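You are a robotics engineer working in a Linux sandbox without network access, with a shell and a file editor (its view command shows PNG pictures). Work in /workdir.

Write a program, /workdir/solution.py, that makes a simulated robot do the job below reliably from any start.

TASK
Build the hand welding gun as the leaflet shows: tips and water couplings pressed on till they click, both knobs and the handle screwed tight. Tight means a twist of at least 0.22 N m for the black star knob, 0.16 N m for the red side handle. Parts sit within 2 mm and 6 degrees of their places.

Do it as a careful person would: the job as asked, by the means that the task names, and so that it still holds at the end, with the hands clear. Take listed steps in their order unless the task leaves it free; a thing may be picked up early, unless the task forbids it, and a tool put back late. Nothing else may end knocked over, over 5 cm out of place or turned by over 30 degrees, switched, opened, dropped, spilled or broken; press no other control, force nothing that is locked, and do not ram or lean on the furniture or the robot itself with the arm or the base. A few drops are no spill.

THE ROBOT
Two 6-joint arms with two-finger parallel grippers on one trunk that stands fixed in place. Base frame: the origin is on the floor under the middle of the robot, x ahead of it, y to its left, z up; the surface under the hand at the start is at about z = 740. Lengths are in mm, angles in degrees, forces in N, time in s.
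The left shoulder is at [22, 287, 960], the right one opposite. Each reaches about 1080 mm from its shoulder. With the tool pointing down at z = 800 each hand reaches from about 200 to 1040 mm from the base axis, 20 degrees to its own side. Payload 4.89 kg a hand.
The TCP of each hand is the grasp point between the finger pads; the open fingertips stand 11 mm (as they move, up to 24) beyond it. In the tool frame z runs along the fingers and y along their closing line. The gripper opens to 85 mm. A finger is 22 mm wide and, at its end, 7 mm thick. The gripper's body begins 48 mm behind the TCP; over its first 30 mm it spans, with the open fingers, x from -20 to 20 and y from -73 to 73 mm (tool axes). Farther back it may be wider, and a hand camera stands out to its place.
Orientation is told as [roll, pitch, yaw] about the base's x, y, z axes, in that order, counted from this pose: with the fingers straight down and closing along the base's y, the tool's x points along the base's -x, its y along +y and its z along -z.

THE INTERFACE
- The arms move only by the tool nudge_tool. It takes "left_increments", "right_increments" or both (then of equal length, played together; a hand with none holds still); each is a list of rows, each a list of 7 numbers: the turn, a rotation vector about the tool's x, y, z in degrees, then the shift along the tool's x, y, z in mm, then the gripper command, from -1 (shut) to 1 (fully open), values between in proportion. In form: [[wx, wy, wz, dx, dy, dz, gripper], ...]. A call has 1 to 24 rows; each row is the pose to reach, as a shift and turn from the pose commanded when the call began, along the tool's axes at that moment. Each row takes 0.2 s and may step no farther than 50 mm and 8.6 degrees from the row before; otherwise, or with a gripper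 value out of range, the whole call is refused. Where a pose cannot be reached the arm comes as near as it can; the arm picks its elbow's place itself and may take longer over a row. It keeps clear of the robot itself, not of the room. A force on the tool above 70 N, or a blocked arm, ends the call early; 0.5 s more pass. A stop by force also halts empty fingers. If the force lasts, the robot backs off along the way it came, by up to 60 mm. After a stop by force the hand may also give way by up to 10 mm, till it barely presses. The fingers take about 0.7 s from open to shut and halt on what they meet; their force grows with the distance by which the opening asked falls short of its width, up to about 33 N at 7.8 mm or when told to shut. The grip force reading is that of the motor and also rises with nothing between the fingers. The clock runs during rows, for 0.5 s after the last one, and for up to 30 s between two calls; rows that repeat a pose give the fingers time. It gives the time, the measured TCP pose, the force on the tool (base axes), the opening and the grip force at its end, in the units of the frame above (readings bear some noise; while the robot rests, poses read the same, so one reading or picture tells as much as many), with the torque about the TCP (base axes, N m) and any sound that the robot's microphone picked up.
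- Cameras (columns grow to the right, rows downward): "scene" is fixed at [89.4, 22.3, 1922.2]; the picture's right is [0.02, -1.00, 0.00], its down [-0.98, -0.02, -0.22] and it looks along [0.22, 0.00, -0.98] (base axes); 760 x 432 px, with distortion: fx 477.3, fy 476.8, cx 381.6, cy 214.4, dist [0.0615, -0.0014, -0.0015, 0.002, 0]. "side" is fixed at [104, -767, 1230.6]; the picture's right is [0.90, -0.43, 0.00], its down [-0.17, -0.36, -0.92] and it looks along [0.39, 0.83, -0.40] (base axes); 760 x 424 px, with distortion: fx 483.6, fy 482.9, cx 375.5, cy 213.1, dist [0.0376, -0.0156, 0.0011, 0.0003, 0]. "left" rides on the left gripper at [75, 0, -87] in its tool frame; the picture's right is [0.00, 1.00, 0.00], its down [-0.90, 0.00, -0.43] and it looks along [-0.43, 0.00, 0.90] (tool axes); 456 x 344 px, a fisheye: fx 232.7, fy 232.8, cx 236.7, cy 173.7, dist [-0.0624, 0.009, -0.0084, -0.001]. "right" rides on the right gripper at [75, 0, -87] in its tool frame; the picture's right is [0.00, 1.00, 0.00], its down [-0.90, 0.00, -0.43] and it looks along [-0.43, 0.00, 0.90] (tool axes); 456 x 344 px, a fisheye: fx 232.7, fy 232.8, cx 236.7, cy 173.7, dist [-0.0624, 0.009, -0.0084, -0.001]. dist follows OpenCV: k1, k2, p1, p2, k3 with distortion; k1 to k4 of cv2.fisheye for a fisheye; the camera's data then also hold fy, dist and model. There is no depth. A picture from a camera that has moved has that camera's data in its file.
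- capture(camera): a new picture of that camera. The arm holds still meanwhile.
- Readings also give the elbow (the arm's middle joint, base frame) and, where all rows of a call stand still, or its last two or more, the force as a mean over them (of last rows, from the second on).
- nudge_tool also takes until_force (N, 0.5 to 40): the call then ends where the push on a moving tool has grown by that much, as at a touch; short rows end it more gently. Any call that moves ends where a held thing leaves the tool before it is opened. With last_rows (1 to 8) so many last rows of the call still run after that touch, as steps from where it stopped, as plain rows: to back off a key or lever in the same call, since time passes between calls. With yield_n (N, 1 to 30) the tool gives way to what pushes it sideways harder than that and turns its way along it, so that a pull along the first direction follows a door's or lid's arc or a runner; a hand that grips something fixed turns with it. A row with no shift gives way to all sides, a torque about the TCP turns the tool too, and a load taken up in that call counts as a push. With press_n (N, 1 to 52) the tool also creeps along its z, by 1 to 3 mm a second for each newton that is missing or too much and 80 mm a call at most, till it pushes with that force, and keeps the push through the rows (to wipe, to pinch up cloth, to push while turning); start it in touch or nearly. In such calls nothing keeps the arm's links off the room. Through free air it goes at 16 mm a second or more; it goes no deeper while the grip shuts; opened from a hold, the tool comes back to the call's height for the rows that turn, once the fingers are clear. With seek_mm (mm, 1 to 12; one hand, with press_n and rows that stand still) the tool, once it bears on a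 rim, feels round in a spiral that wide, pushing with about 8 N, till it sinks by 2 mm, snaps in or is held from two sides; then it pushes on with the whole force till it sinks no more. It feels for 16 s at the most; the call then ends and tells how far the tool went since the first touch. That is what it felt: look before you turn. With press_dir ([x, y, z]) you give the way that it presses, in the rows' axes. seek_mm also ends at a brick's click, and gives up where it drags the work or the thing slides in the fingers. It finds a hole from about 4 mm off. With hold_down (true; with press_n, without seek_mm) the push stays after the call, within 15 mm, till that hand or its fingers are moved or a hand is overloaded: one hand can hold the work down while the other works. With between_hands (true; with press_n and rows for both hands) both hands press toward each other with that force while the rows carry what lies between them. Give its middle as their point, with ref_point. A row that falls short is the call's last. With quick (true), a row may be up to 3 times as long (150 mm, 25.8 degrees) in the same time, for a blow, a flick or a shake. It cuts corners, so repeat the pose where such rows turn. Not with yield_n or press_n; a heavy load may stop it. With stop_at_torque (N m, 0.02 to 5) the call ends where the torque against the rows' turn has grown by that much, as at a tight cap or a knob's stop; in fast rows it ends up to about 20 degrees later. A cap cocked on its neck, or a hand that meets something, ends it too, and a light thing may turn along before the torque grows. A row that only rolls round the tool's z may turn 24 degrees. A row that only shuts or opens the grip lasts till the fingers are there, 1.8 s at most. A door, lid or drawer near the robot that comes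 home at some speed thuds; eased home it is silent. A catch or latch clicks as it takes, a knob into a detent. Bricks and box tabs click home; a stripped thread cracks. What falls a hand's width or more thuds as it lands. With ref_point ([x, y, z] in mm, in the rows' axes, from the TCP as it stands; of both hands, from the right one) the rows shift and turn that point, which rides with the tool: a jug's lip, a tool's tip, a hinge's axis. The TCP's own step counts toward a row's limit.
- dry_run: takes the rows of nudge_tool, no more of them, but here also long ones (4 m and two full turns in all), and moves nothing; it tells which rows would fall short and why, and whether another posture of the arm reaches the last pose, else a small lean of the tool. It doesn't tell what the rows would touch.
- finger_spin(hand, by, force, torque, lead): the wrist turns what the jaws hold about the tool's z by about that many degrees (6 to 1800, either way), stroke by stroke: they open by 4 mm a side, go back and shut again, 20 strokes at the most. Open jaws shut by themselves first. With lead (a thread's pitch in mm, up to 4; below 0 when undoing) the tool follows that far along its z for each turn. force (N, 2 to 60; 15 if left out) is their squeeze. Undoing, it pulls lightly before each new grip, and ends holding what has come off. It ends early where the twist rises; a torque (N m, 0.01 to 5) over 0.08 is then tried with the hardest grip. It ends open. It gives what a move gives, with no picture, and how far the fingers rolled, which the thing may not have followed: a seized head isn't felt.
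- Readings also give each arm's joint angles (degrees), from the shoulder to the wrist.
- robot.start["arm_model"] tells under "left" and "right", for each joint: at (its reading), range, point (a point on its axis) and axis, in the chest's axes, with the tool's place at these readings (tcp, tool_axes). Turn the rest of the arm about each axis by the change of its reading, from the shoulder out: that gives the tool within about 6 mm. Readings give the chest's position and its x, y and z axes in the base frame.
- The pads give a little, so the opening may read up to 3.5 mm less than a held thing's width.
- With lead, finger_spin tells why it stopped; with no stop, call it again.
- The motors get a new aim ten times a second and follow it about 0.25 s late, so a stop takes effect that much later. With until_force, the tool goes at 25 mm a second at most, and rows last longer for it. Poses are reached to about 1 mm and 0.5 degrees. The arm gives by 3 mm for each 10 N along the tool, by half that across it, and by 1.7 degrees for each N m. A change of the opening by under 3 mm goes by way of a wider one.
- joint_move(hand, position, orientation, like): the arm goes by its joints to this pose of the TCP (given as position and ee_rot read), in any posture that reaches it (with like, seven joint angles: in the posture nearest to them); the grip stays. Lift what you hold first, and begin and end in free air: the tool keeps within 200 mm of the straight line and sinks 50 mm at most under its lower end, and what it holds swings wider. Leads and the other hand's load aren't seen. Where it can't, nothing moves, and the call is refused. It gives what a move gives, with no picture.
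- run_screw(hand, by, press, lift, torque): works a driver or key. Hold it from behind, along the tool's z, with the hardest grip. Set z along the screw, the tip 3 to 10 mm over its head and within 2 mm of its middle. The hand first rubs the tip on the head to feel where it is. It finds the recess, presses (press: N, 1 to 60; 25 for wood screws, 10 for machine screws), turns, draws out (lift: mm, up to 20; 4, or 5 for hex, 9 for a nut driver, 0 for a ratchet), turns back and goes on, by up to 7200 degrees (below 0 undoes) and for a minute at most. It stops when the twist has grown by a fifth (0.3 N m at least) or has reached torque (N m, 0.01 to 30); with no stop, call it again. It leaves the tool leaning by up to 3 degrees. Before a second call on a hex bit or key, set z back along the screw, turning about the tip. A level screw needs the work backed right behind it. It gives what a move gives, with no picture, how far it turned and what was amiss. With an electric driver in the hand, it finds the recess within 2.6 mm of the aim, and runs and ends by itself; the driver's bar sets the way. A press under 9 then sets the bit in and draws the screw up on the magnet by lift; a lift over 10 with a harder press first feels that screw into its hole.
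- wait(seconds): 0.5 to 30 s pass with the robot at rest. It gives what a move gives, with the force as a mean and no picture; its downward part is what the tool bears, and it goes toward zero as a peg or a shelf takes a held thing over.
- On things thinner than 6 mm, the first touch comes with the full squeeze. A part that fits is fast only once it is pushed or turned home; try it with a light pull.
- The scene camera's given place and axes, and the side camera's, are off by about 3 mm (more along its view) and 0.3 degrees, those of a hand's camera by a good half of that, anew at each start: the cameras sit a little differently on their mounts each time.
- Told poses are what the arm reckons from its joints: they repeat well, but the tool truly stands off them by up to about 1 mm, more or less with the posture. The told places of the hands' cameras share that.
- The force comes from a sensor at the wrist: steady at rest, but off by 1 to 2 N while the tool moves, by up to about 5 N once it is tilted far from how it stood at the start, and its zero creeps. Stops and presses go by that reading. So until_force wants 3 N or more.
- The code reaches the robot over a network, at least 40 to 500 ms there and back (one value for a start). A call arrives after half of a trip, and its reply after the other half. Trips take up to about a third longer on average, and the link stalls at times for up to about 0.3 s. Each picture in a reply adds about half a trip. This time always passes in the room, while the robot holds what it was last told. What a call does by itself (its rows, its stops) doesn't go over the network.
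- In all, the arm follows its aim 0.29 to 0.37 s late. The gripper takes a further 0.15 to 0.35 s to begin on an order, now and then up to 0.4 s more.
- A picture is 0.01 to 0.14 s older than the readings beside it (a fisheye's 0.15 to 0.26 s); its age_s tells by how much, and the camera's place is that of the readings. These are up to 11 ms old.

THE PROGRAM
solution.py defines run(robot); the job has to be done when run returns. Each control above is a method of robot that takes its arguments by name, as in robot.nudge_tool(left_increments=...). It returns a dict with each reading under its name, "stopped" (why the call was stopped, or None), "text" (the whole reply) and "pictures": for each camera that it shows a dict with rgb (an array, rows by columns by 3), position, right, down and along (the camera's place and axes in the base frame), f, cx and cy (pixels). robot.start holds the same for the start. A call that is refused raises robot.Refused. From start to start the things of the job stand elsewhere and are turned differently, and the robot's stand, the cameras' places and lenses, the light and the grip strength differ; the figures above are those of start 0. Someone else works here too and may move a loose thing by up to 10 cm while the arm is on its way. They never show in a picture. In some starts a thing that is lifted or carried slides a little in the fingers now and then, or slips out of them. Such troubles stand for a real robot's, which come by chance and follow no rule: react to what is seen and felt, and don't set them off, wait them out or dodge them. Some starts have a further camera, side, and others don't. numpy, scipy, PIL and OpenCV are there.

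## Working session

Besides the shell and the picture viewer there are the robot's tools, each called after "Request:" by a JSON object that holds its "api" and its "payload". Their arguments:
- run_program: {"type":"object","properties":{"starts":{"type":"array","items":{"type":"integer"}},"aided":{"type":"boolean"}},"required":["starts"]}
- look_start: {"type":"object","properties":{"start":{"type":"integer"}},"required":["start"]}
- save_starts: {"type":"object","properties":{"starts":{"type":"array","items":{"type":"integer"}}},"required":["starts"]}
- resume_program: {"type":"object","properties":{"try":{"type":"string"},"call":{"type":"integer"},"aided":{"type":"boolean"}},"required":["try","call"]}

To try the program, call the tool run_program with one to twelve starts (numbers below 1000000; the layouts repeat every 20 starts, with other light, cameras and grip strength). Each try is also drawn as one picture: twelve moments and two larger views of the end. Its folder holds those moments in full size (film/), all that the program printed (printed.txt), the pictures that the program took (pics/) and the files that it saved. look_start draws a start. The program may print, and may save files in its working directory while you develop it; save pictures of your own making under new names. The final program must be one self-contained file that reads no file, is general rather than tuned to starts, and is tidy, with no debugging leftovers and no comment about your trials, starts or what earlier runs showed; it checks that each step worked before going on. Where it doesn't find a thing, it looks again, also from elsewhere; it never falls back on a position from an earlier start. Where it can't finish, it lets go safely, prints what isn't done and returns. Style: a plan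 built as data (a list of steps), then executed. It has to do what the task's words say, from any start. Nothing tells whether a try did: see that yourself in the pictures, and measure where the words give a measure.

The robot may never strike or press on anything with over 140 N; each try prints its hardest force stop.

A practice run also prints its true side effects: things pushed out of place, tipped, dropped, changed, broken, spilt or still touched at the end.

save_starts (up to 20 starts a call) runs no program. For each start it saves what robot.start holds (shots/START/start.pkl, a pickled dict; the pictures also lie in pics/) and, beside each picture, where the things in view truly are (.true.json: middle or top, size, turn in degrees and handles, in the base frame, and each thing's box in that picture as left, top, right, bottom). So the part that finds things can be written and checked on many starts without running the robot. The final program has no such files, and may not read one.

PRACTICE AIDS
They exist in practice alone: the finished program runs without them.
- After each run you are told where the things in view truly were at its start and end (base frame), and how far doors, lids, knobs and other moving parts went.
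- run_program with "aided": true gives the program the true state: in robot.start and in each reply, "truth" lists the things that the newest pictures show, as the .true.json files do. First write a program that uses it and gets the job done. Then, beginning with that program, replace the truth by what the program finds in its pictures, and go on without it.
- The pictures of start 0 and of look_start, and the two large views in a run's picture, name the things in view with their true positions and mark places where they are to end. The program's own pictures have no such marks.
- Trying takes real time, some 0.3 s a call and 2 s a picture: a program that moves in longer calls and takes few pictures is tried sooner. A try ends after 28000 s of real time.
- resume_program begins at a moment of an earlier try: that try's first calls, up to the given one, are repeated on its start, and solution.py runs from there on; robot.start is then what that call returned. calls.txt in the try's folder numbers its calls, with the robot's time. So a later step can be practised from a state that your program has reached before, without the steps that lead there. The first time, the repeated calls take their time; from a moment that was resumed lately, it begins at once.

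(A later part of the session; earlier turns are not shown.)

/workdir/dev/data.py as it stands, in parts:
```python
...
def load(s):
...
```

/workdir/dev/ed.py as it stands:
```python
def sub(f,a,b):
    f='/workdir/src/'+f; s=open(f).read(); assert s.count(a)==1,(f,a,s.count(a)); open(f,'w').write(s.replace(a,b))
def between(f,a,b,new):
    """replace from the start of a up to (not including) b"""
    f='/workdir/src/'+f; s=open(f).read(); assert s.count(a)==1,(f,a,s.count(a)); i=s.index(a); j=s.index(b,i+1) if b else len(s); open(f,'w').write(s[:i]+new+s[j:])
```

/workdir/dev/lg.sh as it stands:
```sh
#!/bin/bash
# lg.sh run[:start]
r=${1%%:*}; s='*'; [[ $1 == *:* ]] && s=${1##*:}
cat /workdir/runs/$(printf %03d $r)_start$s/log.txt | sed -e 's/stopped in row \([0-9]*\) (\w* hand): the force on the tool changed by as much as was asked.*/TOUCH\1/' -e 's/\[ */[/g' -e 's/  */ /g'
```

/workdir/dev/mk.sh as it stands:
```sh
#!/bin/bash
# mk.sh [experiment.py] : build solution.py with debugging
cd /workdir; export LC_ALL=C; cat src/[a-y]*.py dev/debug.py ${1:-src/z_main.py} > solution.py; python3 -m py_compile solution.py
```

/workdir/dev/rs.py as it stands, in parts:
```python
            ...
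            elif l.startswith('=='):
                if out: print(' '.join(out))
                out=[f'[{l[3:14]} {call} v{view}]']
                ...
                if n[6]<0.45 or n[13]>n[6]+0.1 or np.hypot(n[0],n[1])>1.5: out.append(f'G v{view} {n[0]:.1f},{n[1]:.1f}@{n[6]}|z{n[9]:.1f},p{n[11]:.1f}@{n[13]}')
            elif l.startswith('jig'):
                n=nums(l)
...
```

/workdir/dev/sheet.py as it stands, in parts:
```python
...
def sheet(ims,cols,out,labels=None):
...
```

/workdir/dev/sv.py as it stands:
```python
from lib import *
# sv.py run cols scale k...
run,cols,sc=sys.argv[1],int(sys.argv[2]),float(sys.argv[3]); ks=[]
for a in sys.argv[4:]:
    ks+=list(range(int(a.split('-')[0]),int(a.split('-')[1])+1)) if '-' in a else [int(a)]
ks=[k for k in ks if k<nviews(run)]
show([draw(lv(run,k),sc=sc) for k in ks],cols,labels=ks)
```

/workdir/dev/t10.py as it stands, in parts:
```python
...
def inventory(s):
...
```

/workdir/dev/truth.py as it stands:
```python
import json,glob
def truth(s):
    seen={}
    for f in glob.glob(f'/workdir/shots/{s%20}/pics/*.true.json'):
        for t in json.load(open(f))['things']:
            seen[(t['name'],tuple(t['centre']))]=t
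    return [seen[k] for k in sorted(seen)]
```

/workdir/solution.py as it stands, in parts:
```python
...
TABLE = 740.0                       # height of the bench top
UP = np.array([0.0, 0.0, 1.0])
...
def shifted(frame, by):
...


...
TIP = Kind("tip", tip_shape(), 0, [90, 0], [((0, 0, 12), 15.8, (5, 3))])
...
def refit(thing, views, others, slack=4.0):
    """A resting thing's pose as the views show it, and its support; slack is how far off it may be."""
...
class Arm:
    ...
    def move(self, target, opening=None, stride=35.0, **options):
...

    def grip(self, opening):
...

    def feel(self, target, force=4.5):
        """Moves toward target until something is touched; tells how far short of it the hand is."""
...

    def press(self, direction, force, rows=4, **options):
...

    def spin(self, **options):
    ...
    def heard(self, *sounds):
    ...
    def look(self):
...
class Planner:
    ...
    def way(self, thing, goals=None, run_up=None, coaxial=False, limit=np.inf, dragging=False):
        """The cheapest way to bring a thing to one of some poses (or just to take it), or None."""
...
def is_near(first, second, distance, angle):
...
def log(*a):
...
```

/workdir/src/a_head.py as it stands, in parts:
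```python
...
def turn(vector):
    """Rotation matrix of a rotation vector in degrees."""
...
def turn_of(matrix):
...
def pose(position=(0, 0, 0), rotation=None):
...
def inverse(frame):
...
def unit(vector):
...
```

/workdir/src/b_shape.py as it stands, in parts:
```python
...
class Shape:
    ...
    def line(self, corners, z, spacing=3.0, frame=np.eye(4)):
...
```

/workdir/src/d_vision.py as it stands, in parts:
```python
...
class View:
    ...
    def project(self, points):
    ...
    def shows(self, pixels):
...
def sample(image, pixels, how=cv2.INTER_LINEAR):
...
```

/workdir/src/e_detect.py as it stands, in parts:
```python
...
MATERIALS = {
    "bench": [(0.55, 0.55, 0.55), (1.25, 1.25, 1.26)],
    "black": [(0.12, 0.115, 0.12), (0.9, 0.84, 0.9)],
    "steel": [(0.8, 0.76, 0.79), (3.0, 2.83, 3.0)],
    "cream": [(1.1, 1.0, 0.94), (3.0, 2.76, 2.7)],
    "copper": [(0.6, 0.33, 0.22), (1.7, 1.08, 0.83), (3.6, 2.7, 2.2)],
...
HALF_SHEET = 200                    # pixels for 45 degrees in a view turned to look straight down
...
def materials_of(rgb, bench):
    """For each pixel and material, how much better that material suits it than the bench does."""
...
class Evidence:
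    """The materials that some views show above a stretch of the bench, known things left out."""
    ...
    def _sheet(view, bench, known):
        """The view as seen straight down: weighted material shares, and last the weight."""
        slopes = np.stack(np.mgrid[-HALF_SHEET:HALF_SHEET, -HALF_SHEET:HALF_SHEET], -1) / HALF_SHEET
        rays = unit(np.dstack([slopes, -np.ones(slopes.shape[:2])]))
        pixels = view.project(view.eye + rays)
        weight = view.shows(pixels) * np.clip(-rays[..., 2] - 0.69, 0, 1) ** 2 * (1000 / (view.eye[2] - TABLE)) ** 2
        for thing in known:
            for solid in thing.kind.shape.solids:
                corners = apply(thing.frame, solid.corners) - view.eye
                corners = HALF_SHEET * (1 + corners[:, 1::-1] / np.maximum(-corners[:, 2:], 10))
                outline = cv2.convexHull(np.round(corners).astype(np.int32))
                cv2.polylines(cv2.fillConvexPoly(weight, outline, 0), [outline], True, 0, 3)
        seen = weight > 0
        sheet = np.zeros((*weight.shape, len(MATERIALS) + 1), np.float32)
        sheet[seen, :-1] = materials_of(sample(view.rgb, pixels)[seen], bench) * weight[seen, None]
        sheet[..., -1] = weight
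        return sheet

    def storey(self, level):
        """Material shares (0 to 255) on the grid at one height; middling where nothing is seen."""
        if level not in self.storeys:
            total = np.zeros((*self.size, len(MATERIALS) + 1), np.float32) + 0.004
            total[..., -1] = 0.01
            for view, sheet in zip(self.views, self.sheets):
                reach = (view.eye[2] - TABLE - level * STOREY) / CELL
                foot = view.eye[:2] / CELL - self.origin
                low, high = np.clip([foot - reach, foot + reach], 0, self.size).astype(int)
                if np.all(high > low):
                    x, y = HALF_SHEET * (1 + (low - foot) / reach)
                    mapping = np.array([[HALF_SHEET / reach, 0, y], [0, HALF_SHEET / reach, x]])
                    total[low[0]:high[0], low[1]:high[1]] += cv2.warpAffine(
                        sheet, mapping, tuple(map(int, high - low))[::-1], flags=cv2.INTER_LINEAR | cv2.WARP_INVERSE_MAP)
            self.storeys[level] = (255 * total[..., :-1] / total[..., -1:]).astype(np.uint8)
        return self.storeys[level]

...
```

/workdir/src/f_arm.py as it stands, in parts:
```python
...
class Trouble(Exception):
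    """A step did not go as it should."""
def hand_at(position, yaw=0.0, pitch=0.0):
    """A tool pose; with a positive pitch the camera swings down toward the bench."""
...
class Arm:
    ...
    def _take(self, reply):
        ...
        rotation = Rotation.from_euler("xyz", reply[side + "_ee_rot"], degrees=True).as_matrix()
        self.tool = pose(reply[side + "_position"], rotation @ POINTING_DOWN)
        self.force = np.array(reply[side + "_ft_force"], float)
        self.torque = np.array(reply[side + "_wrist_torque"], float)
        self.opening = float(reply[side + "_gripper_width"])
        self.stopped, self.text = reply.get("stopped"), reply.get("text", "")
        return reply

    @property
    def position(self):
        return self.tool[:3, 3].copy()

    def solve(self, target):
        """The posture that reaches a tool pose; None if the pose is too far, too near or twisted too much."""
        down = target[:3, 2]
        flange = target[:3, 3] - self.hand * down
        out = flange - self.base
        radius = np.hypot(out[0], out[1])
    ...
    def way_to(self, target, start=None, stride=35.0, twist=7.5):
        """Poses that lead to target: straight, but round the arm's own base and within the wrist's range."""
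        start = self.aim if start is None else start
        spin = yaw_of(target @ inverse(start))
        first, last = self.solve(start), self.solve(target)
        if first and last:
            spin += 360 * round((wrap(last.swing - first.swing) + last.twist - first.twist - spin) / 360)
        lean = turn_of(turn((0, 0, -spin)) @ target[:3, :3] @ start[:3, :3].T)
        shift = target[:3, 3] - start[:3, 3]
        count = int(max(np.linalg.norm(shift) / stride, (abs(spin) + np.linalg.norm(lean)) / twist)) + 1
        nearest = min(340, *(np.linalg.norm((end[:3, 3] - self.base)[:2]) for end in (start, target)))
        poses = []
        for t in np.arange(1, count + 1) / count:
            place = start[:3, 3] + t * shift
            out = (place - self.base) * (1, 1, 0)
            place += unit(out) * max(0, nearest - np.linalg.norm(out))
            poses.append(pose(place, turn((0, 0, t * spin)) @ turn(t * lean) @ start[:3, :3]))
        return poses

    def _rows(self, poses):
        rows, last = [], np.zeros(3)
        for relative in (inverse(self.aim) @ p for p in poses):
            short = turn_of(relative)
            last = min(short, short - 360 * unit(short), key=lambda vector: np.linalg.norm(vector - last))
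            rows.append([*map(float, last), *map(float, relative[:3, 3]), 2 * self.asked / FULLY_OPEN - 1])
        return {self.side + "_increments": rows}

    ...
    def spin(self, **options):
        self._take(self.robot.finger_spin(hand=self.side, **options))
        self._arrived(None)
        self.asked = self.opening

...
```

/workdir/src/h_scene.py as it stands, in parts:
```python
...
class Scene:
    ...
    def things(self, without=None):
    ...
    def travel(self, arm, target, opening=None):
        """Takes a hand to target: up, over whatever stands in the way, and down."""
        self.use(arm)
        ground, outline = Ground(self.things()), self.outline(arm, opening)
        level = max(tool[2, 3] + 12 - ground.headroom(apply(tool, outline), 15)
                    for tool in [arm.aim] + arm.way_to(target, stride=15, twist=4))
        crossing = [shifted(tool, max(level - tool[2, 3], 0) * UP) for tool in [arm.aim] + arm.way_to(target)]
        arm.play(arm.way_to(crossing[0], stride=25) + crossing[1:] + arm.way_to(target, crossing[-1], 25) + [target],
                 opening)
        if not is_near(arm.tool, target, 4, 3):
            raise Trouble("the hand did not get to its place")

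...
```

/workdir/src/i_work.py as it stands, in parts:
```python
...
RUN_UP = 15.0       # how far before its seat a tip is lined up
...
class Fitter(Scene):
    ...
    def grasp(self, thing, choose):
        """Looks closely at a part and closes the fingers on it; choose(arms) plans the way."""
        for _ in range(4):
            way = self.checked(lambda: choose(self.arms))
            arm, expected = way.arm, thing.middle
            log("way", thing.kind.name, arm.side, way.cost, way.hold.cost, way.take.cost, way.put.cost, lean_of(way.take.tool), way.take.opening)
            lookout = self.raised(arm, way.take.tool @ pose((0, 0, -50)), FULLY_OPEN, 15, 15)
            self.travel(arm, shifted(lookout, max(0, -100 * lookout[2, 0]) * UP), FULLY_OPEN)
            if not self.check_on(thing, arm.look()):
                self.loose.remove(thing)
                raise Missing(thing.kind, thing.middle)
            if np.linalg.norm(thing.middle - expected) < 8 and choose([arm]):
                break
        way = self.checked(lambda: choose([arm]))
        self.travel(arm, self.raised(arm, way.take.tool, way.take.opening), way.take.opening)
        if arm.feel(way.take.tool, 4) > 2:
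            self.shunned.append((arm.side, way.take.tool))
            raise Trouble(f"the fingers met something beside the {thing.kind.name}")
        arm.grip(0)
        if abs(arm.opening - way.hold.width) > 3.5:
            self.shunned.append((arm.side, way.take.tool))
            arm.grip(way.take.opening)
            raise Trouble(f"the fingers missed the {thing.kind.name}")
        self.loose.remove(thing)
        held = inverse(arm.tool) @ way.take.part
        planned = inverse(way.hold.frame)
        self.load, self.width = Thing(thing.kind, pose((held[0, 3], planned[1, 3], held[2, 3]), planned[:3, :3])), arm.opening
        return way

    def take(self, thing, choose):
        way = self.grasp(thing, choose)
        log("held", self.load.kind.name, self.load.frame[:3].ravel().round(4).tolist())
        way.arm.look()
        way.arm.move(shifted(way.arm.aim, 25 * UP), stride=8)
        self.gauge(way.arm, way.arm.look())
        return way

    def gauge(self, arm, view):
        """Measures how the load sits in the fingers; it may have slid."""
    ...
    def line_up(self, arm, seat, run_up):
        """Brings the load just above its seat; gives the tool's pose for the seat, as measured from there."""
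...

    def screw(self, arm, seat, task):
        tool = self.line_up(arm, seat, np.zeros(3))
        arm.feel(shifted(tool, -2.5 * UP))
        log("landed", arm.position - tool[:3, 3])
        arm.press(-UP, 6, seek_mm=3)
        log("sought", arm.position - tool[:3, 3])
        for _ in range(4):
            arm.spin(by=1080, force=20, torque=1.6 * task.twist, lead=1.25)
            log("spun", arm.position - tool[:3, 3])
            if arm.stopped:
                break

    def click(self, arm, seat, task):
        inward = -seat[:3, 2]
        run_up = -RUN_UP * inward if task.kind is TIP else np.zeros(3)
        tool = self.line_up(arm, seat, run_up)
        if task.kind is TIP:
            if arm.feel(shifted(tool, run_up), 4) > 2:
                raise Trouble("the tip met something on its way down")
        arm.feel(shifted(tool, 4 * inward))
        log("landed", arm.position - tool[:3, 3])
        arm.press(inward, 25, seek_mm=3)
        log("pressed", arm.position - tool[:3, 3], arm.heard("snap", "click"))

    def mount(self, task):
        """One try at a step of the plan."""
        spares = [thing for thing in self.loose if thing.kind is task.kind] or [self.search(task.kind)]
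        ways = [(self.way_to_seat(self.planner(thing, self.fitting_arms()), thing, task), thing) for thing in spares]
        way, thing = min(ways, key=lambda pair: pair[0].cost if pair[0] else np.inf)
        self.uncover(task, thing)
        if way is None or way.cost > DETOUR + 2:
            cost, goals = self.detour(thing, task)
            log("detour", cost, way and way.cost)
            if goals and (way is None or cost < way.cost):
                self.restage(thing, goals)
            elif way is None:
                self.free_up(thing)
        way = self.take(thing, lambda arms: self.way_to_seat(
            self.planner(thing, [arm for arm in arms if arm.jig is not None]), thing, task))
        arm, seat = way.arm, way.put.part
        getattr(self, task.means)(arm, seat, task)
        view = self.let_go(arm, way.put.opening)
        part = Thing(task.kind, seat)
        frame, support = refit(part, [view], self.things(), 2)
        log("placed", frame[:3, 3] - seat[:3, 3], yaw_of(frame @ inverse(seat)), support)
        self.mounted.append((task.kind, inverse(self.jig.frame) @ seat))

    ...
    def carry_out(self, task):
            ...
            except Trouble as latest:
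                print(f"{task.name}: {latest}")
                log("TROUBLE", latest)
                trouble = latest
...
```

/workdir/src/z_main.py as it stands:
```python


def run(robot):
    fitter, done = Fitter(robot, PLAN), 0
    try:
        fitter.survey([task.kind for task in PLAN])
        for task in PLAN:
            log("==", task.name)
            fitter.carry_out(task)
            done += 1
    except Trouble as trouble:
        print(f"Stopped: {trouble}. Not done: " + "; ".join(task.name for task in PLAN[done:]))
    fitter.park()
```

Request:
{"api": "run_program", "payload": {"starts": [22,24,26]}}

```text
start 22: the program crashed; ended at 46 s after 21 calls; force stops 0; side effects: none; picture: runs/015_start22/film.png
truly, at the start (base frame, mm): flanged bush middle [420.0, -229.0, 750.0], turned -44.0 degrees; short copper arm middle [481.0, 479.0, 748.0], turned -84.0 degrees; long copper arm middle [362.0, 518.0, 760.0], turned -91.0 degrees; air cylinder middle [546.0, 338.0, 759.0], turned -84.0 degrees; clevis pin middle [671.0, -51.0, 758.0], turned 83.0 degrees; clevis pin middle [321.0, 217.0, 758.0], turned -107.0 degrees; copper shunt middle [572.0, 479.0, 747.0], turned 86.0 degrees; steel collar middle [582.0, -171.0, 746.0], turned -95.0 degrees; steel collar middle [292.0, -1.0, 746.0], turned -80.0 degrees; nylon spacer middle [603.0, -30.0, 753.0], turned -6.0 degrees; nylon spacer middle [532.0, -25.0, 753.0], turned 72.0 degrees; nylon spacer middle [310.0, -67.0, 753.0], turned 78.0 degrees; yellow side plate middle [580.0, -288.0, 758.0], turned -51.0 degrees; copper gun tip middle [335.0, 81.0, 756.0], turned -90.0 degrees; copper gun tip middle [335.0, 37.0, 756.0], turned -90.0 degrees; black star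 knob middle [353.0, -239.0, 751.0], turned -84.0 degrees
truly, at the end (base frame, mm): flanged bush middle [420.0, -229.0, 750.0], turned -44.0 degrees; short copper arm middle [481.0, 479.0, 748.0], turned -84.0 degrees; long copper arm middle [362.0, 518.0, 760.0], turned -91.0 degrees; air cylinder middle [546.0, 338.0, 759.0], turned -84.0 degrees; clevis pin middle [671.0, -51.0, 758.0], turned 83.0 degrees; clevis pin middle [321.0, 217.0, 758.0], turned -107.0 degrees; copper shunt middle [572.0, 479.0, 747.0], turned 86.0 degrees; steel collar middle [582.0, -171.0, 746.0], turned -95.0 degrees; steel collar middle [292.0, -1.0, 746.0], turned -80.0 degrees; nylon spacer middle [603.0, -30.0, 753.0], turned -6.0 degrees; nylon spacer middle [532.0, -25.0, 753.0], turned 72.0 degrees; nylon spacer middle [310.0, -67.0, 753.0], turned 78.0 degrees; yellow side plate middle [580.0, -288.0, 758.0], turned -51.0 degrees; copper gun tip middle [335.0, 81.0, 756.0], turned -90.0 degrees; copper gun tip middle [335.0, 37.0, 756.0], turned -90.0 degrees; black star knob middle [353.0, -239.0, 751.0], turned -84.0 degrees
Traceback (most recent call last):
  File "solution.py", line 1756, in run
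    fitter.survey([task.kind for task in PLAN])
    ~~~~~~~~~~~~~^^^^^^^^^^^^^^^^^^^^^^^^^^^^^^
  File "solution.py", line 1302, in survey
    views += [view for arm in self.arms for view in self.sweep(arm, distances)]
                                                    ~~~~~~~~~~^^^^^^^^^^^^^^^^
  File "solution.py", line 1273, in sweep
    return self.views_from(arm, [hand_at((x, y, SURVEY_HEIGHT)) for k, y in lines for x in distances[::(-1) ** k]])
           ~~~~~~~~~~~~~~~^^^^^^^^^^^^^^^^^^^^^^^^^^^^^^^^^^^^^^^^^^^^^^^^^^^^^^^^^^^^^^^^^^^^^^^^^^^^^^^^^^^^^^^^^
  File "solution.py", line 1266, in views_from
    self.travel(arm, tool, FULLY_OPEN)
    ~~~~~~~~~~~^^^^^^^^^^^^^^^^^^^^^^^
  File "solution.py", line 1256, in travel
    arm.play(arm.way_to(crossing[0], stride=25) + crossing[1:] + arm.way_to(target, crossing[-1], 25) + [target],
    ~~~~~~~~^^^^^^^^^^^^^^^^^^^^^^^^^^^^^^^^^^^^^^^^^^^^^^^^^^^^^^^^^^^^^^^^^^^^^^^^^^^^^^^^^^^^^^^^^^^^^^^^^^^^^
  File "solution.py", line 1051, in play
    self._take(self.robot.nudge_tool(**self._rows(stretch), **options))
               ~~~~~~~~~~~~~~~~~~~~~^^^^^^^^^^^^^^^^^^^^^^^^^^^^^^^^^^
Refused: row 7 steps farther than a row can; nothing moved

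start 24: the program crashed; ended at 46 s after 21 calls; force stops 0; side effects: none; picture: runs/015_start24/film.png
truly, at the start (base frame, mm): flanged bush middle [565.0, 60.0, 750.0], turned 36.0 degrees; short copper arm middle [360.0, 482.0, 748.0], turned -88.0 degrees; long copper arm middle [288.0, 410.0, 760.0], turned -84.0 degrees; air cylinder middle [596.0, 580.0, 759.0], turned 13.0 degrees; clevis pin middle [343.0, -35.0, 758.0], turned -173.0 degrees; clevis pin middle [297.0, 13.0, 758.0], turned -78.0 degrees; copper shunt middle [472.0, 436.0, 747.0], turned -126.0 degrees; steel collar middle [621.0, -87.0, 746.0], turned 144.0 degrees; steel collar middle [323.0, -163.0, 746.0], turned 101.0 degrees; nylon spacer middle [356.0, -119.0, 753.0], turned 24.0 degrees; nylon spacer middle [542.0, 8.0, 753.0], turned -110.0 degrees; nylon spacer middle [620.0, 33.0, 753.0], turned -68.0 degrees; yellow side plate middle [553.0, -240.0, 758.0], turned 84.0 degrees; copper gun tip middle [285.0, 131.0, 756.0], turned -90.0 degrees; copper gun tip middle [285.0, 87.0, 756.0], turned -90.0 degrees; black star knob middle [277.0, -269.0, 751.0], turned -133.0 degrees
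truly, at the end (base frame, mm): flanged bush middle [565.0, 60.0, 750.0], turned 36.0 degrees; short copper arm middle [360.0, 482.0, 748.0], turned -88.0 degrees; long copper arm middle [288.0, 410.0, 760.0], turned -84.0 degrees; air cylinder middle [596.0, 580.0, 759.0], turned 13.0 degrees; clevis pin middle [343.0, -35.0, 758.0], turned -173.0 degrees; clevis pin middle [297.0, 13.0, 758.0], turned -78.0 degrees; copper shunt middle [472.0, 436.0, 747.0], turned -126.0 degrees; steel collar middle [621.0, -87.0, 746.0], turned 144.0 degrees; steel collar middle [323.0, -163.0, 746.0], turned 101.0 degrees; nylon spacer middle [356.0, -119.0, 753.0], turned 24.0 degrees; nylon spacer middle [542.0, 8.0, 753.0], turned -110.0 degrees; nylon spacer middle [620.0, 33.0, 753.0], turned -68.0 degrees; yellow side plate middle [553.0, -240.0, 758.0], turned 84.0 degrees; copper gun tip middle [285.0, 131.0, 756.0], turned -90.0 degrees; copper gun tip middle [285.0, 87.0, 756.0], turned -90.0 degrees; black star knob middle [277.0, -269.0, 751.0], turned -133.0 degrees
Traceback (most recent call last):
  File "solution.py", line 1756, in run
    fitter.survey([task.kind for task in PLAN])
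    ~~~~~~~~~~~~~^^^^^^^^^^^^^^^^^^^^^^^^^^^^^^
  File "solution.py", line 1302, in survey
    views += [view for arm in self.arms for view in self.sweep(arm, distances)]
                                                    ~~~~~~~~~~^^^^^^^^^^^^^^^^
  File "solution.py", line 1273, in sweep
    return self.views_from(arm, [hand_at((x, y, SURVEY_HEIGHT)) for k, y in lines for x in distances[::(-1) ** k]])
           ~~~~~~~~~~~~~~~^^^^^^^^^^^^^^^^^^^^^^^^^^^^^^^^^^^^^^^^^^^^^^^^^^^^^^^^^^^^^^^^^^^^^^^^^^^^^^^^^^^^^^^^^
  File "solution.py", line 1266, in views_from
    self.travel(arm, tool, FULLY_OPEN)
    ~~~~~~~~~~~^^^^^^^^^^^^^^^^^^^^^^^
  File "solution.py", line 1256, in travel
    arm.play(arm.way_to(crossing[0], stride=25) + crossing[1:] + arm.way_to(target, crossing[-1], 25) + [target],
    ~~~~~~~~^^^^^^^^^^^^^^^^^^^^^^^^^^^^^^^^^^^^^^^^^^^^^^^^^^^^^^^^^^^^^^^^^^^^^^^^^^^^^^^^^^^^^^^^^^^^^^^^^^^^^
  File "solution.py", line 1051, in play
    self._take(self.robot.nudge_tool(**self._rows(stretch), **options))
               ~~~~~~~~~~~~~~~~~~~~~^^^^^^^^^^^^^^^^^^^^^^^^^^^^^^^^^^
Refused: row 7 steps farther than a row can; nothing moved

start 26: the program crashed; ended at 44 s after 22 calls; force stops 0; side effects: none; picture: runs/015_start26/film.png
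truly, at the start (base frame, mm): flanged bush middle [289.0, -260.0, 750.0], turned 6.0 degrees; short copper arm middle [389.0, 450.0, 748.0], turned -91.0 degrees; long copper arm middle [297.0, 477.0, 760.0], turned -86.0 degrees; air cylinder middle [478.0, 474.0, 759.0], turned 151.0 degrees; clevis pin middle [360.0, -217.0, 758.0], turned 143.0 degrees; clevis pin middle [582.0, -88.0, 758.0], turned 52.0 degrees; copper shunt middle [654.0, 447.0, 747.0], turned -167.0 degrees; steel collar middle [442.0, -73.0, 746.0], turned -15.0 degrees; steel collar middle [313.0, 232.0, 746.0], turned 122.0 degrees; nylon spacer middle [641.0, -132.0, 753.0], turned -163.0 degrees; nylon spacer middle [493.0, -77.0, 753.0], turned 31.0 degrees; nylon spacer middle [310.0, -199.0, 753.0], turned 11.0 degrees; yellow side plate middle [475.0, -273.0, 758.0], turned -90.0 degrees; copper gun tip middle [285.0, 31.0, 756.0], turned -90.0 degrees; copper gun tip middle [285.0, -13.0, 756.0], turned -90.0 degrees; black star knob middle [443.0, -401.0, 751.0], turned -38.0 degrees
truly, at the end (base frame, mm): flanged bush middle [289.0, -260.0, 750.0], turned 6.0 degrees; short copper arm middle [389.0, 450.0, 748.0], turned -91.0 degrees; long copper arm middle [297.0, 477.0, 760.0], turned -86.0 degrees; air cylinder middle [478.0, 474.0, 759.0], turned 151.0 degrees; clevis pin middle [360.0, -217.0, 758.0], turned 143.0 degrees; clevis pin middle [582.0, -88.0, 758.0], turned 52.0 degrees; copper shunt middle [654.0, 447.0, 747.0], turned -167.0 degrees; steel collar middle [442.0, -73.0, 746.0], turned -15.0 degrees; steel collar middle [313.0, 232.0, 746.0], turned 122.0 degrees; nylon spacer middle [641.0, -132.0, 753.0], turned -163.0 degrees; nylon spacer middle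 [493.0, -77.0, 753.0], turned 31.0 degrees; nylon spacer middle [310.0, -199.0, 753.0], turned 11.0 degrees; yellow side plate middle [475.0, -273.0, 758.0], turned -90.0 degrees; copper gun tip middle [285.0, 31.0, 756.0], turned -90.0 degrees; copper gun tip middle [285.0, -13.0, 756.0], turned -90.0 degrees; black star knob middle [443.0, -401.0, 751.0], turned -38.0 degrees
Traceback (most recent call last):
  File "solution.py", line 1756, in run
    fitter.survey([task.kind for task in PLAN])
    ~~~~~~~~~~~~~^^^^^^^^^^^^^^^^^^^^^^^^^^^^^^
  File "solution.py", line 1302, in survey
    views += [view for arm in self.arms for view in self.sweep(arm, distances)]
                                                    ~~~~~~~~~~^^^^^^^^^^^^^^^^
  File "solution.py", line 1273, in sweep
    return self.views_from(arm, [hand_at((x, y, SURVEY_HEIGHT)) for k, y in lines for x in distances[::(-1) ** k]])
           ~~~~~~~~~~~~~~~^^^^^^^^^^^^^^^^^^^^^^^^^^^^^^^^^^^^^^^^^^^^^^^^^^^^^^^^^^^^^^^^^^^^^^^^^^^^^^^^^^^^^^^^^
  File "solution.py", line 1266, in views_from
    self.travel(arm, tool, FULLY_OPEN)
    ~~~~~~~~~~~^^^^^^^^^^^^^^^^^^^^^^^
  File "solution.py", line 1256, in travel
    arm.play(arm.way_to(crossing[0], stride=25) + crossing[1:] + arm.way_to(target, crossing[-1], 25) + [target],
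    ~~~~~~~~^^^^^^^^^^^^^^^^^^^^^^^^^^^^^^^^^^^^^^^^^^^^^^^^^^^^^^^^^^^^^^^^^^^^^^^^^^^^^^^^^^^^^^^^^^^^^^^^^^^^^
  File "solution.py", line 1051, in play
    self._take(self.robot.nudge_tool(**self._rows(stretch), **options))
               ~~~~~~~~~~~~~~~~~~~~~^^^^^^^^^^^^^^^^^^^^^^^^^^^^^^^^^^
Refused: row 7 steps farther than a row can; nothing moved
```

```bash
cd /workdir/dev; cat t10.out | cut -c1-260; python3 rs.py 15
```

```text
20 26s 22 jig [-0.82 -0.3 ] 0.23 leaf [179.97 -28.52] -0 0.20 [] ['blue co 0.17', 'red cou 0.19', 'star kn 0.20', 'clevis  0.21'] [] [(np.float64(1.0), np.float64(756.0)), (np.float64(1.0), np.float64(756.0))]
21 23s 22 jig [-0.08 -2.25] 0.24 leaf [176.12 132.55] 5 0.24 [] ['blue co 0.13', 'star kn 0.17', 'clevis  0.18', 'steel c 0.20'] [] [(np.float64(-1.0), np.float64(756.0)), (np.float64(1.0), np.float64(756.0))]
22 23s 22 jig [-0.28 -0.78] 0.24 leaf [124.85 113.73] 4 0.24 [] ['blue co 0.16', 'flanged 0.20', 'star kn 0.25', 'short a 0.25'] [] [(np.float64(-1.0), np.float64(756.0)), (np.float64(1.0), np.float64(756.0))]
23 25s 22 jig [-0.39 -0.18] 0.28 leaf [149.39 -12.8 ] 2 0.26 [] ['blue co 0.14', 'flanged 0.16', 'star kn 0.20', 'red cou 0.21'] [] [(np.float64(-1.0), np.float64(756.0)), (np.float64(1.0), np.float64(756.0))]
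24 25s 22 jig [-0.78 -0.33] 0.26 leaf [162.21  93.  ] -2 0.25 [] ['blue co 0.16', 'flanged 0.17', 'star kn 0.19', 'star kn 0.23'] [] [(np.float64(1.0), np.float64(756.0)), (np.float64(-1.0), np.float64(756.0))]
##### 015_start22

##### 015_start24

##### 015_start26
```

```bash
cd /workdir/dev && python3 - <<'E'
from ed import *
between('f_arm.py','''        shift = target[:3, 3] - start[:3, 3]
''','    def _rows','''        line = np.linspace(start[:3, 3], target[:3, 3], 200)
        out = (line - self.base) * (1, 1, 0)
        radii = np.linalg.norm(out, axis=1, keepdims=True)
        line += unit(out) * np.maximum(min(340, radii[0, 0], radii[-1, 0]) - radii, 0)
        lengths = np.r_[0, np.cumsum(np.linalg.norm(np.diff(line, axis=0), axis=1) + 1e-9)]
        count = int(max(lengths[-1] / stride, (abs(spin) + np.linalg.norm(lean)) / twist)) + 1
        return [pose([np.interp(t * lengths[-1], lengths, line[:, k]) for k in range(3)],
                     turn((0, 0, t * spin)) @ turn(t * lean) @ start[:3, :3]) for t in np.arange(1, count + 1) / count]

''')
sub('f_arm.py','self._take(self.robot.nudge_tool(**self._rows(stretch), **options))','self._order(self.robot.nudge_tool, **self._rows(stretch), **options)')
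sub('f_arm.py','self._take(self.robot.finger_spin(hand=self.side, **options))','self._order(self.robot.finger_spin, hand=self.side, **options)')
sub('f_arm.py','''    @property
    def position''','''    def _order(self, control, **arguments):
        try:
            self._take(control(**arguments))
        except self.robot.Refused as refusal:
            raise Trouble(f"the robot refused: {refusal}") from refusal

    @property
    def position''')
E
./mk.sh; cat > t18.py <<'E'
from lib import *
class R: pass
r=R(); r.start=pickle.load(open('/workdir/shots/2/start.pkl','rb')); rng=np.random.default_rng(0)
for side in ('left','right'):
    a=Arm(r,side); worst=0; wa=0; bad=0;n=0
    for k in range(600):
        A,B=[hand_at((rng.uniform(200,800),rng.uniform(-720,720),rng.uniform(770,1040)),rng.uniform(-180,180),rng.uniform(-40,40)) for _ in range(2)]
        if not(a.solve(A) and a.solve(B)): continue
        P=[A]+a.way_to(B,A); n+=1
        worst=max(worst,max(np.linalg.norm(q[:3,3]-p[:3,3]) for p,q in zip(P,P[1:]))); wa=max(wa,max(np.linalg.norm(turn_of(inverse(p)@q)) for p,q in zip(P,P[1:])))
        assert np.allclose(P[-1],B,atol=1e-5); bad+=any(a.solve(p) is None for p in P)
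    print(side,a.base,worst,wa,bad,n)
E
python3 t18.py
```

```text
left [ 59.93 420.22 960.2 ] 34.99383973912552 7.419537690004476 3 218
right [  60.27 -419.78  960.2 ] 34.96269525939132 7.433020252178549 3 229
```

Request:
{"api": "run_program", "payload": {"starts": [22]}}

```text
start 22: the program ran to its end; ended at 1540 s after 521 calls; force stops 0; side effects: none; picture: runs/016_start22/film.png
truly, at the start (base frame, mm): flanged bush middle [420.0, -229.0, 750.0], turned -44.0 degrees; short copper arm middle [481.0, 479.0, 748.0], turned -84.0 degrees; long copper arm middle [362.0, 518.0, 760.0], turned -91.0 degrees; air cylinder middle [546.0, 338.0, 759.0], turned -84.0 degrees; clevis pin middle [671.0, -51.0, 758.0], turned 83.0 degrees; clevis pin middle [321.0, 217.0, 758.0], turned -107.0 degrees; copper shunt middle [572.0, 479.0, 747.0], turned 86.0 degrees; steel collar middle [582.0, -171.0, 746.0], turned -95.0 degrees; steel collar middle [292.0, -1.0, 746.0], turned -80.0 degrees; nylon spacer middle [603.0, -30.0, 753.0], turned -6.0 degrees; nylon spacer middle [532.0, -25.0, 753.0], turned 72.0 degrees; nylon spacer middle [310.0, -67.0, 753.0], turned 78.0 degrees; yellow side plate middle [580.0, -288.0, 758.0], turned -51.0 degrees; copper gun tip middle [335.0, 81.0, 756.0], turned -90.0 degrees; copper gun tip middle [335.0, 37.0, 756.0], turned -90.0 degrees; black star knob middle [353.0, -239.0, 751.0], turned -84.0 degrees
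truly, at the end (base frame, mm): flanged bush middle [545.0, 120.0, 786.0], turned 1.0 degrees; short copper arm middle [444.0, 80.0, 790.0], turned -90.0 degrees; long copper arm middle [540.0, 102.0, 802.0], turned -90.0 degrees; air cylinder middle [480.0, 203.0, 805.0], turned -90.0 degrees; clevis pin middle [415.0, 203.0, 804.0], turned 98.0 degrees; clevis pin middle [545.0, 203.0, 804.0], turned -106.0 degrees; copper shunt middle [517.0, 61.0, 805.0], turned -90.0 degrees; steel collar middle [488.0, 79.0, 818.0], turned -80.0 degrees; steel collar middle [545.0, 79.0, 818.0], turned -50.0 degrees; nylon spacer middle [545.0, 120.0, 811.0], turned 11.0 degrees; nylon spacer middle [435.0, 105.0, 811.0], turned 87.0 degrees; nylon spacer middle [435.0, 155.0, 811.0], turned 107.0 degrees; yellow side plate middle [490.0, 117.0, 842.0], turned -90.0 degrees; copper gun tip middle [464.0, 1.0, 790.0], turned -90.0 degrees; copper gun tip middle [517.0, 1.0, 790.0], turned -90.0 degrees; black star knob middle [435.0, 105.0, 839.0], turned -64.0 degrees
short arm on its two studs: the short arm does not go down to its seat
```

```bash
cd /workdir/dev; cat t10.out | sed 's/np.float64//g' | cut -c1-260 | tail -9; python3 rs.py 16
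```

```text
25 28s 22 jig [-0.91 -1.36] 0.23 leaf [157.65 -40.79] 6 0.24 [] ['blue co 0.11', 'star kn 0.15', 'flanged 0.16', 'steel c 0.16'] [] [((-1.0), (756.0)), ((1.0), (756.0))]
26 31s 22 jig [-0.71 -1.53] 0.23 leaf [173.27  39.57] 4 0.27 [] ['blue co 0.21', 'air cyl 0.22', 'star kn 0.23', 'star kn 0.23'] [] [((-1.0), (756.0)), ((1.0), (756.0))]
27 34s 22 jig [-1.61 -0.78] 0.26 leaf [176.51  18.08] -0 0.22 [] ['blue co 0.15', 'star kn 0.16', 'star kn 0.20', 'red cou 0.20'] [('blue coupling', (0.0))] [((-1.0), (756.0)), ((1.0), (756.0))]
28 29s 22 jig [-1.54  0.68] 0.27 leaf [135.46 -67.32] -13 0.23 [] ['blue co 0.11', 'star kn 0.14', 'flanged 0.16', 'star kn 0.16'] [] [((-1.0), (756.0)), ((1.0), (756.0))]
31 29s 22 jig [-0.45 -0.22] 0.25 leaf [120.61   8.96] -1 0.25 [] ['blue co 0.16', 'red cou 0.20', 'flanged 0.22', 'steel c 0.23'] [] [((-1.0), (756.0)), ((1.0), (756.0))]
35 25s 22 jig [ 0.39 -5.11] 0.21 leaf [182.43 -13.87] -12 0.19 ['MISS air cylinder 4', 'MISS clevis pin 4', 'MISS copper gun tip 6', 'MISS copper gun tip 4', 'MISS copper shunt 5', 'MISS nylon spacer 4', 'MISS short copper arm 5', 'MISS steel collar 4', 'MISS 
36 40s 22 jig [-1.59 -0.82] 0.21 leaf [146.73 -10.  ] 0 0.21 ['MISS long copper arm 17'] ['steel c 0.11', 'blue co 0.12', 'air cyl 0.14', 'nylon s 0.14'] [] [((1.0), (756.0)), ((-1.0), (756.0))]
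38 34s 22 jig [-0.52  1.02] 0.24 leaf [183.25 141.08] 10 0.22 [] ['clevis  0.19', 'air cyl 0.20', 'clevis  0.21', 'star kn 0.22'] [] [((-1.0), (756.0)), ((1.0), (756.0))]
39 32s 22 jig [-0.37 -0.71] 0.24 leaf [141.61 131.61] -1 0.24 [] ['blue co 0.15', 'flanged 0.18', 'nylon s 0.19', 'star kn 0.19'] [] [((1.0), (756.0)), ((-1.0), (756.0))]
##### 016_start22
cal rjig0.78 cal ljig0.81
[bush on the #67 v29]
[long arm on #86 v34] G v38 0.2,0.1@0.66|z-0.9,p-0.9@0.77
[short arm o #106 v39] G v42 0.2,0.2@0.26|z-0.6,p1.6@0.29 G v43 0.6,-0.1@0.28|z-5.0,p-2.8@0.25 L0.3,-0.3,62.6 S1.5,0.3,62.7 S2.5,0.7,62.2 G v44 0.3,-0.1@0.29|z-2.7,p0.2@0.3 L0.2,-0.4,62.4 S-0.4,0.6,62.2 S-0.9,1.2,62.3 G v45 -0.1,0.1@0.31|z-4.0,p-2.9@0.26 L0.3,0.2,62.1 S1.4,0.9,62.1 S0.7,1.7,62.3 TROUBLE the short arm does not go down to its seat; G v46 -0.1,0.6@0.19|z-1.1,p-2.6@0.21 look v47 50,30 z1.0 m0.24
[air cylinde #163 v52] detour inf None; dragging [27.5 47.63 0. ];
[clevis pin  #195 v59]
[clevis pin  #214 v64]
[shunt on it #233 v69] G v73 1.8,-0.6@0.66|z1.1,p-1.4@0.69
[collar on t #253 v74]
[collar on t #272 v79]
[spacer on t #291 v84] L-0.3,-0.2,44.3 S-0.4,-0.5,-0.1
[spacer on t #311 v89]
[spacer on t #330 v94]
[side plate  #349 v99]
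[knob on the #368 v104] L0.3,-1.2,6.5 S0.2,-1.2,6.5 roll980 roll900 roll304T
[knob on the #391 v109] L-0.1,-0.6,6.8 S-0.1,-0.6,6.8 roll990 roll900 roll278T
[tip on the  #414 v114] wayL3/lean0 L-4.3,-0.2,-0.2 pressed [12.13 -0.96 -2.92] True;
[tip on the  #435 v119] wayL5/lean0 L5.3,0.3,0.3 pressed [-17.02 0.77 -1.61] True;
[side handle #456 v124] L0.4,-0.0,1.2 S0.4,-0.0,1.2 roll1024T
[red couplin #477 v129] wayR1/lean0 L-0.7,-0.0,5.3 pressed [-0.87 -0.83 -3.2 ] True;
[blue coupli #499 v134] wayR0/lean0 L-0.1,0.2,6.2 pressed [-0.74 0.98 -3.2 ] True;
```

```bash
cd /workdir/runs && for d in 015_* 009_*; do echo $d $(stat -c %y $d/views/000.pkl | cut -c12-19) $(stat -c %y $d/views/$(ls $d/views | tail -1) | cut -c12-19) $(stat -c %y $d/film.png | cut -c12-19); done; for k in 000 017 029 034 039 052 064 084 104 109 114 119 124 129 134 139; do echo -n "$k $(stat -c %y 016_start22/views/$k.pkl | cut -c12-19); "; done; nproc; cd ../dev; python3 sv.py 16 4 1.1 40-47
```

```text
015_start22 16:37:12 16:37:52 00:00:00
015_start24 16:37:09 16:37:52 00:00:00
015_start26 16:37:15 16:37:56 00:00:00
009_start22 13:37:52 13:40:47 00:00:00
009_start23 13:37:50 13:40:36 00:00:00
009_start24 13:37:14 13:40:17 00:00:00
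009_start25 13:38:49 13:41:23 00:00:00
009_start26 13:38:52 13:41:18 00:00:00
009_start27 13:37:06 13:39:49 00:00:00
009_start28 13:38:47 13:41:16 00:00:00
009_start31 13:38:52 13:41:23 00:00:00
009_start35 13:37:10 13:38:31 00:00:00
009_start36 13:37:11 13:40:01 00:00:00
009_start38 13:37:53 13:40:36 00:00:00
009_start39 13:37:56 13:40:32 00:00:00
000 16:39:39; 017 16:41:04; 029 16:43:04; 034 16:43:51; 039 16:44:42; 052 16:49:08; 064 16:51:08; 084 16:54:33; 104 16:58:29; 109 17:03:40; 114 17:09:24; 119 17:11:44; 124 17:14:02; 129 17:16:53; 134 17:18:00; 139 17:18:59; 2
```

View /workdir/t.png

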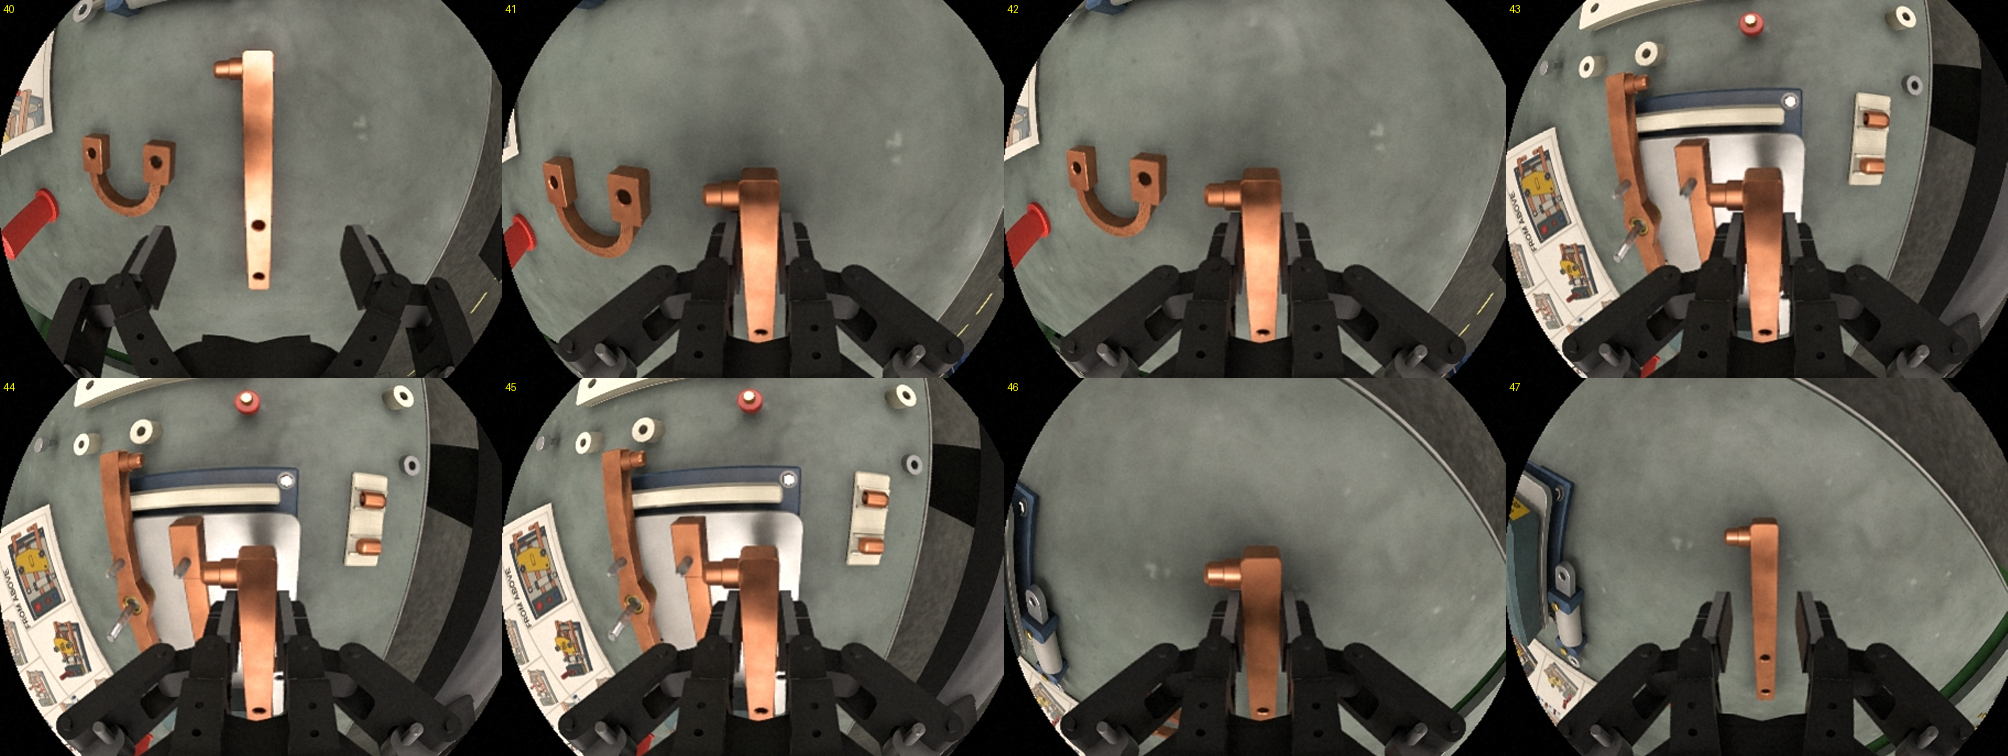

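```bash
cd /workdir/dev && python3 - <<'E'
from ed import *
sub('i_work.py','''        arm.grip(0)
        if abs(arm.opening - way.hold.width)''','''        frame, support = refit(thing, [arm.look()], self.things(thing), 2)
        log("between", frame[:3, 3] - thing.frame[:3, 3], support)
        if support < 0.35 or not is_near(frame, thing.frame, 3, 8):
            raise Trouble(f"the {thing.kind.name} is not between the fingers")
        arm.grip(0)
        if abs(arm.opening - way.hold.width)''')
sub('i_work.py','''        way.arm.look()
        way.arm.move(shifted(way.arm.aim, 25 * UP), stride=8)
        self.gauge(way.arm, way.arm.look())
''','''        way.arm.move(shifted(way.arm.aim, 25 * UP), stride=8)
        self.gauge(way.arm, way.arm.look())
''')
between('i_work.py','    def screw(','    def mount(','''    def screw(self, arm, seat, task):
        """Sets the load on its thread and turns it until it is tight."""
        tool = self.line_up(arm, seat, np.zeros(3))
        arm.feel(shifted(tool, -2.5 * UP))
        log("landed", arm.position - tool[:3, 3])
        if arm.position[2] - tool[2, 3] > 9:
            arm.press(-UP, 6, seek_mm=3)
            log("sought", arm.position - tool[:3, 3])
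        if arm.position[2] - tool[2, 3] > 9:
            raise Trouble(f"the {task.kind.name} does not find its thread")
        for _ in range(4):
            arm.spin(by=1800, force=20, torque=1.6 * task.twist, lead=1.25)
            log("spun", arm.position - tool[:3, 3])
            if arm.stopped:
                break

    def click(self, arm, seat, task):
        """Pushes the load on until it is heard to snap in."""
        inward = -seat[:3, 2]
        run_up = -RUN_UP * inward if task.kind is TIP else np.zeros(3)
        tool = self.line_up(arm, seat, run_up)
        if task.kind is TIP and arm.feel(shifted(tool, run_up), 4) > 2:
            raise Trouble("the tip met something on its way down")
        arm.feel(shifted(tool, 2 * inward))
        log("landed", arm.position - tool[:3, 3])
        snapped = arm.heard("snap", "click")
        if (tool[:3, 3] - arm.position) @ inward > 8:
            arm.press(inward, 8, seek_mm=3)
            log("sought", arm.position - tool[:3, 3])
            snapped |= arm.heard("snap", "click")
        for force in (12, 17, 23, 30, 38):
            if snapped:
                return
            arm.press(inward, force, rows=2)
            snapped = arm.heard("snap", "click")
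            log("pressed", force, arm.position - tool[:3, 3], snapped)
        if not snapped:
            raise Trouble(f"the {task.kind.name} does not snap in")

''')
sub('h_scene.py','''                    for tool in [arm.aim] + arm.way_to(target, stride=15, twist=4))
''','''                    for tool in [arm.aim] + arm.way_to(target, stride=15, twist=4))
        if not self.load and not is_near(arm.aim, pose((*target[:2, 3], arm.aim[2, 3]), arm.aim[:3, :3]), 30, 1):
            level = max(level, TABLE + 120)
''')
sub('i_work.py','''                print(f"{task.name}: {latest}")
''','')
E
sed -i "s/            elif l.startswith('jig'):/            elif l.startswith('between'):\n                n=nums(l)\n                if n[-1]<0.5 or np.hypot(n[0],n[1])>1.5: out.append(f'B v{view} {n[0]:.1f},{n[1]:.1f}@{n[-1]}')\n            elif l.startswith('pressed'):\n                n=nums(l); out.append(f'P{n[0]:.0f}'+(f'!{n[1]:.0f},{n[2]:.0f},{n[3]:.0f}' if 'True' in l else ''))\n            elif l.startswith('jig'):/" rs.py
python3 - <<'E'
s=open('/workdir/dev/rs.py').read()
s=s.replace("if out: print(' '.join(out))","if len(out)>1 or (out and not out[0].startswith('[')): print(' '.join(out))")
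open('/workdir/dev/rs.py','w').write(s)
E
./mk.sh; python3 -m pyflakes ../solution.py 2>&1 | head; ./lg.sh 16 | sed -n '/== tip on the long/,/== side h/p' | grep -A3 '^landed' | cut -c1-200; free -m
```

```text
python3.13: No module named pyflakes
landed [-4.27 -0.16 -0.22]
 #433 t=1282.0 l p=[527.3 0.3 808.1] r=[0.9, 9.4, 0.1] F=[-1.5 1.2 3.9] T=[-0.08 0.12 0.06] w=15.6 g=40.9 the left tool went since the first touch: [15.8, -0.4, -2.7] heard: snap stopped in row 4 (lef
pressed [12.13 -0.96 -2.92] True
 #434 t=1283.6 l p=[527.3 0.3 808.2] r=[0.9, 9.4, 0.1] F=[0.2 0. -1. ] T=[-0.04 0.06 0.04] w=23.8 g=0.0
--
landed [5.28 0.27 0.29]
 #454 t=1321.8 l p=[453.5 1.6 810.1] r=[-2.1, -9.6, 0.7] F=[1.1 0.2 2. ] T=[-0.02 0.07 0.01] w=15.6 g=40.4 the left tool went since the first touch: [-21.7, 0.3, -2.0] heard: snap stopped in row 4 (le
pressed [-17.02 0.77 -1.61] True
 #455 t=1323.4 l p=[453.6 1.6 810. ] r=[-2.1, -9.5, 0.7] F=[1.2 -0.3 0. ] T=[-0.03 0. -0.01] w=24.2 g=0.0
               total        used        free      shared  buff/cache   available
Mem:            3984         338        3552          13         316        3646
Swap:              0           0           0
```

```bash
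cd /workdir/dev && python3 - <<'E'
from ed import *
between('e_detect.py','''        """The view as seen straight down''','''        for thing in known:''','''        """The view as seen straight down: weighted material shares, and last the weight (0 to 255)."""
        slopes = np.stack(np.mgrid[-HALF_SHEET:HALF_SHEET, -HALF_SHEET:HALF_SHEET], -1) / HALF_SHEET
        rays = unit(np.dstack([slopes, -np.ones(slopes.shape[:2])]))
        pixels = view.project(view.eye + rays)
        weight = view.shows(pixels) * np.round(255 * np.clip((-rays[..., 2] - 0.69) / 0.31, 0, 1) ** 2)
''')
sub('e_detect.py','len(MATERIALS) + 1), np.float32)\n        sheet[seen, :-1] = materials_of(sample(view.rgb, pixels)[seen], bench) * weight[seen, None]','len(MATERIALS) + 1), np.uint8)\n        sheet[seen, :-1] = materials_of(sample(view.rgb, pixels)[seen], bench) * weight[seen, None] + 0.5')
sub('e_detect.py','''total[low[0]:high[0], low[1]:high[1]] += cv2.warpAffine(''','''total[low[0]:high[0], low[1]:high[1]] += np.float32(100 / reach ** 2) * cv2.warpAffine(''')
E
cat > t19.py <<'E'
import resource,tracemalloc
from t10 import *
import lib
s0=Evidence.search
def s1(self,kind,rest,count):
    tracemalloc.reset_peak(); a=tracemalloc.get_traced_memory()[0]; t=time.process_time(); r=s0(self,kind,rest,count); p=tracemalloc.get_traced_memory()[1]
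    if p-a>6e7: print(kind.name,rest,a//1e6,p//1e6,round(time.process_time()-t,1))
    return r
Evidence.search=s1
tracemalloc.start()
t=time.process_time(); inventory(23)
print(resource.getrusage(resource.RUSAGE_SELF).ru_maxrss/1e3, time.process_time()-t)
E
python3 t19.py
```

```text
jig 0 132.0 776.0 5.7
leaflet 0 132.0 223.0 1.8
long arm 0 140.0 234.0 0.6
short arm 0 142.0 218.0 0.5
air cylinder 0 142.0 254.0 1.1
853.292 42.140528422
```

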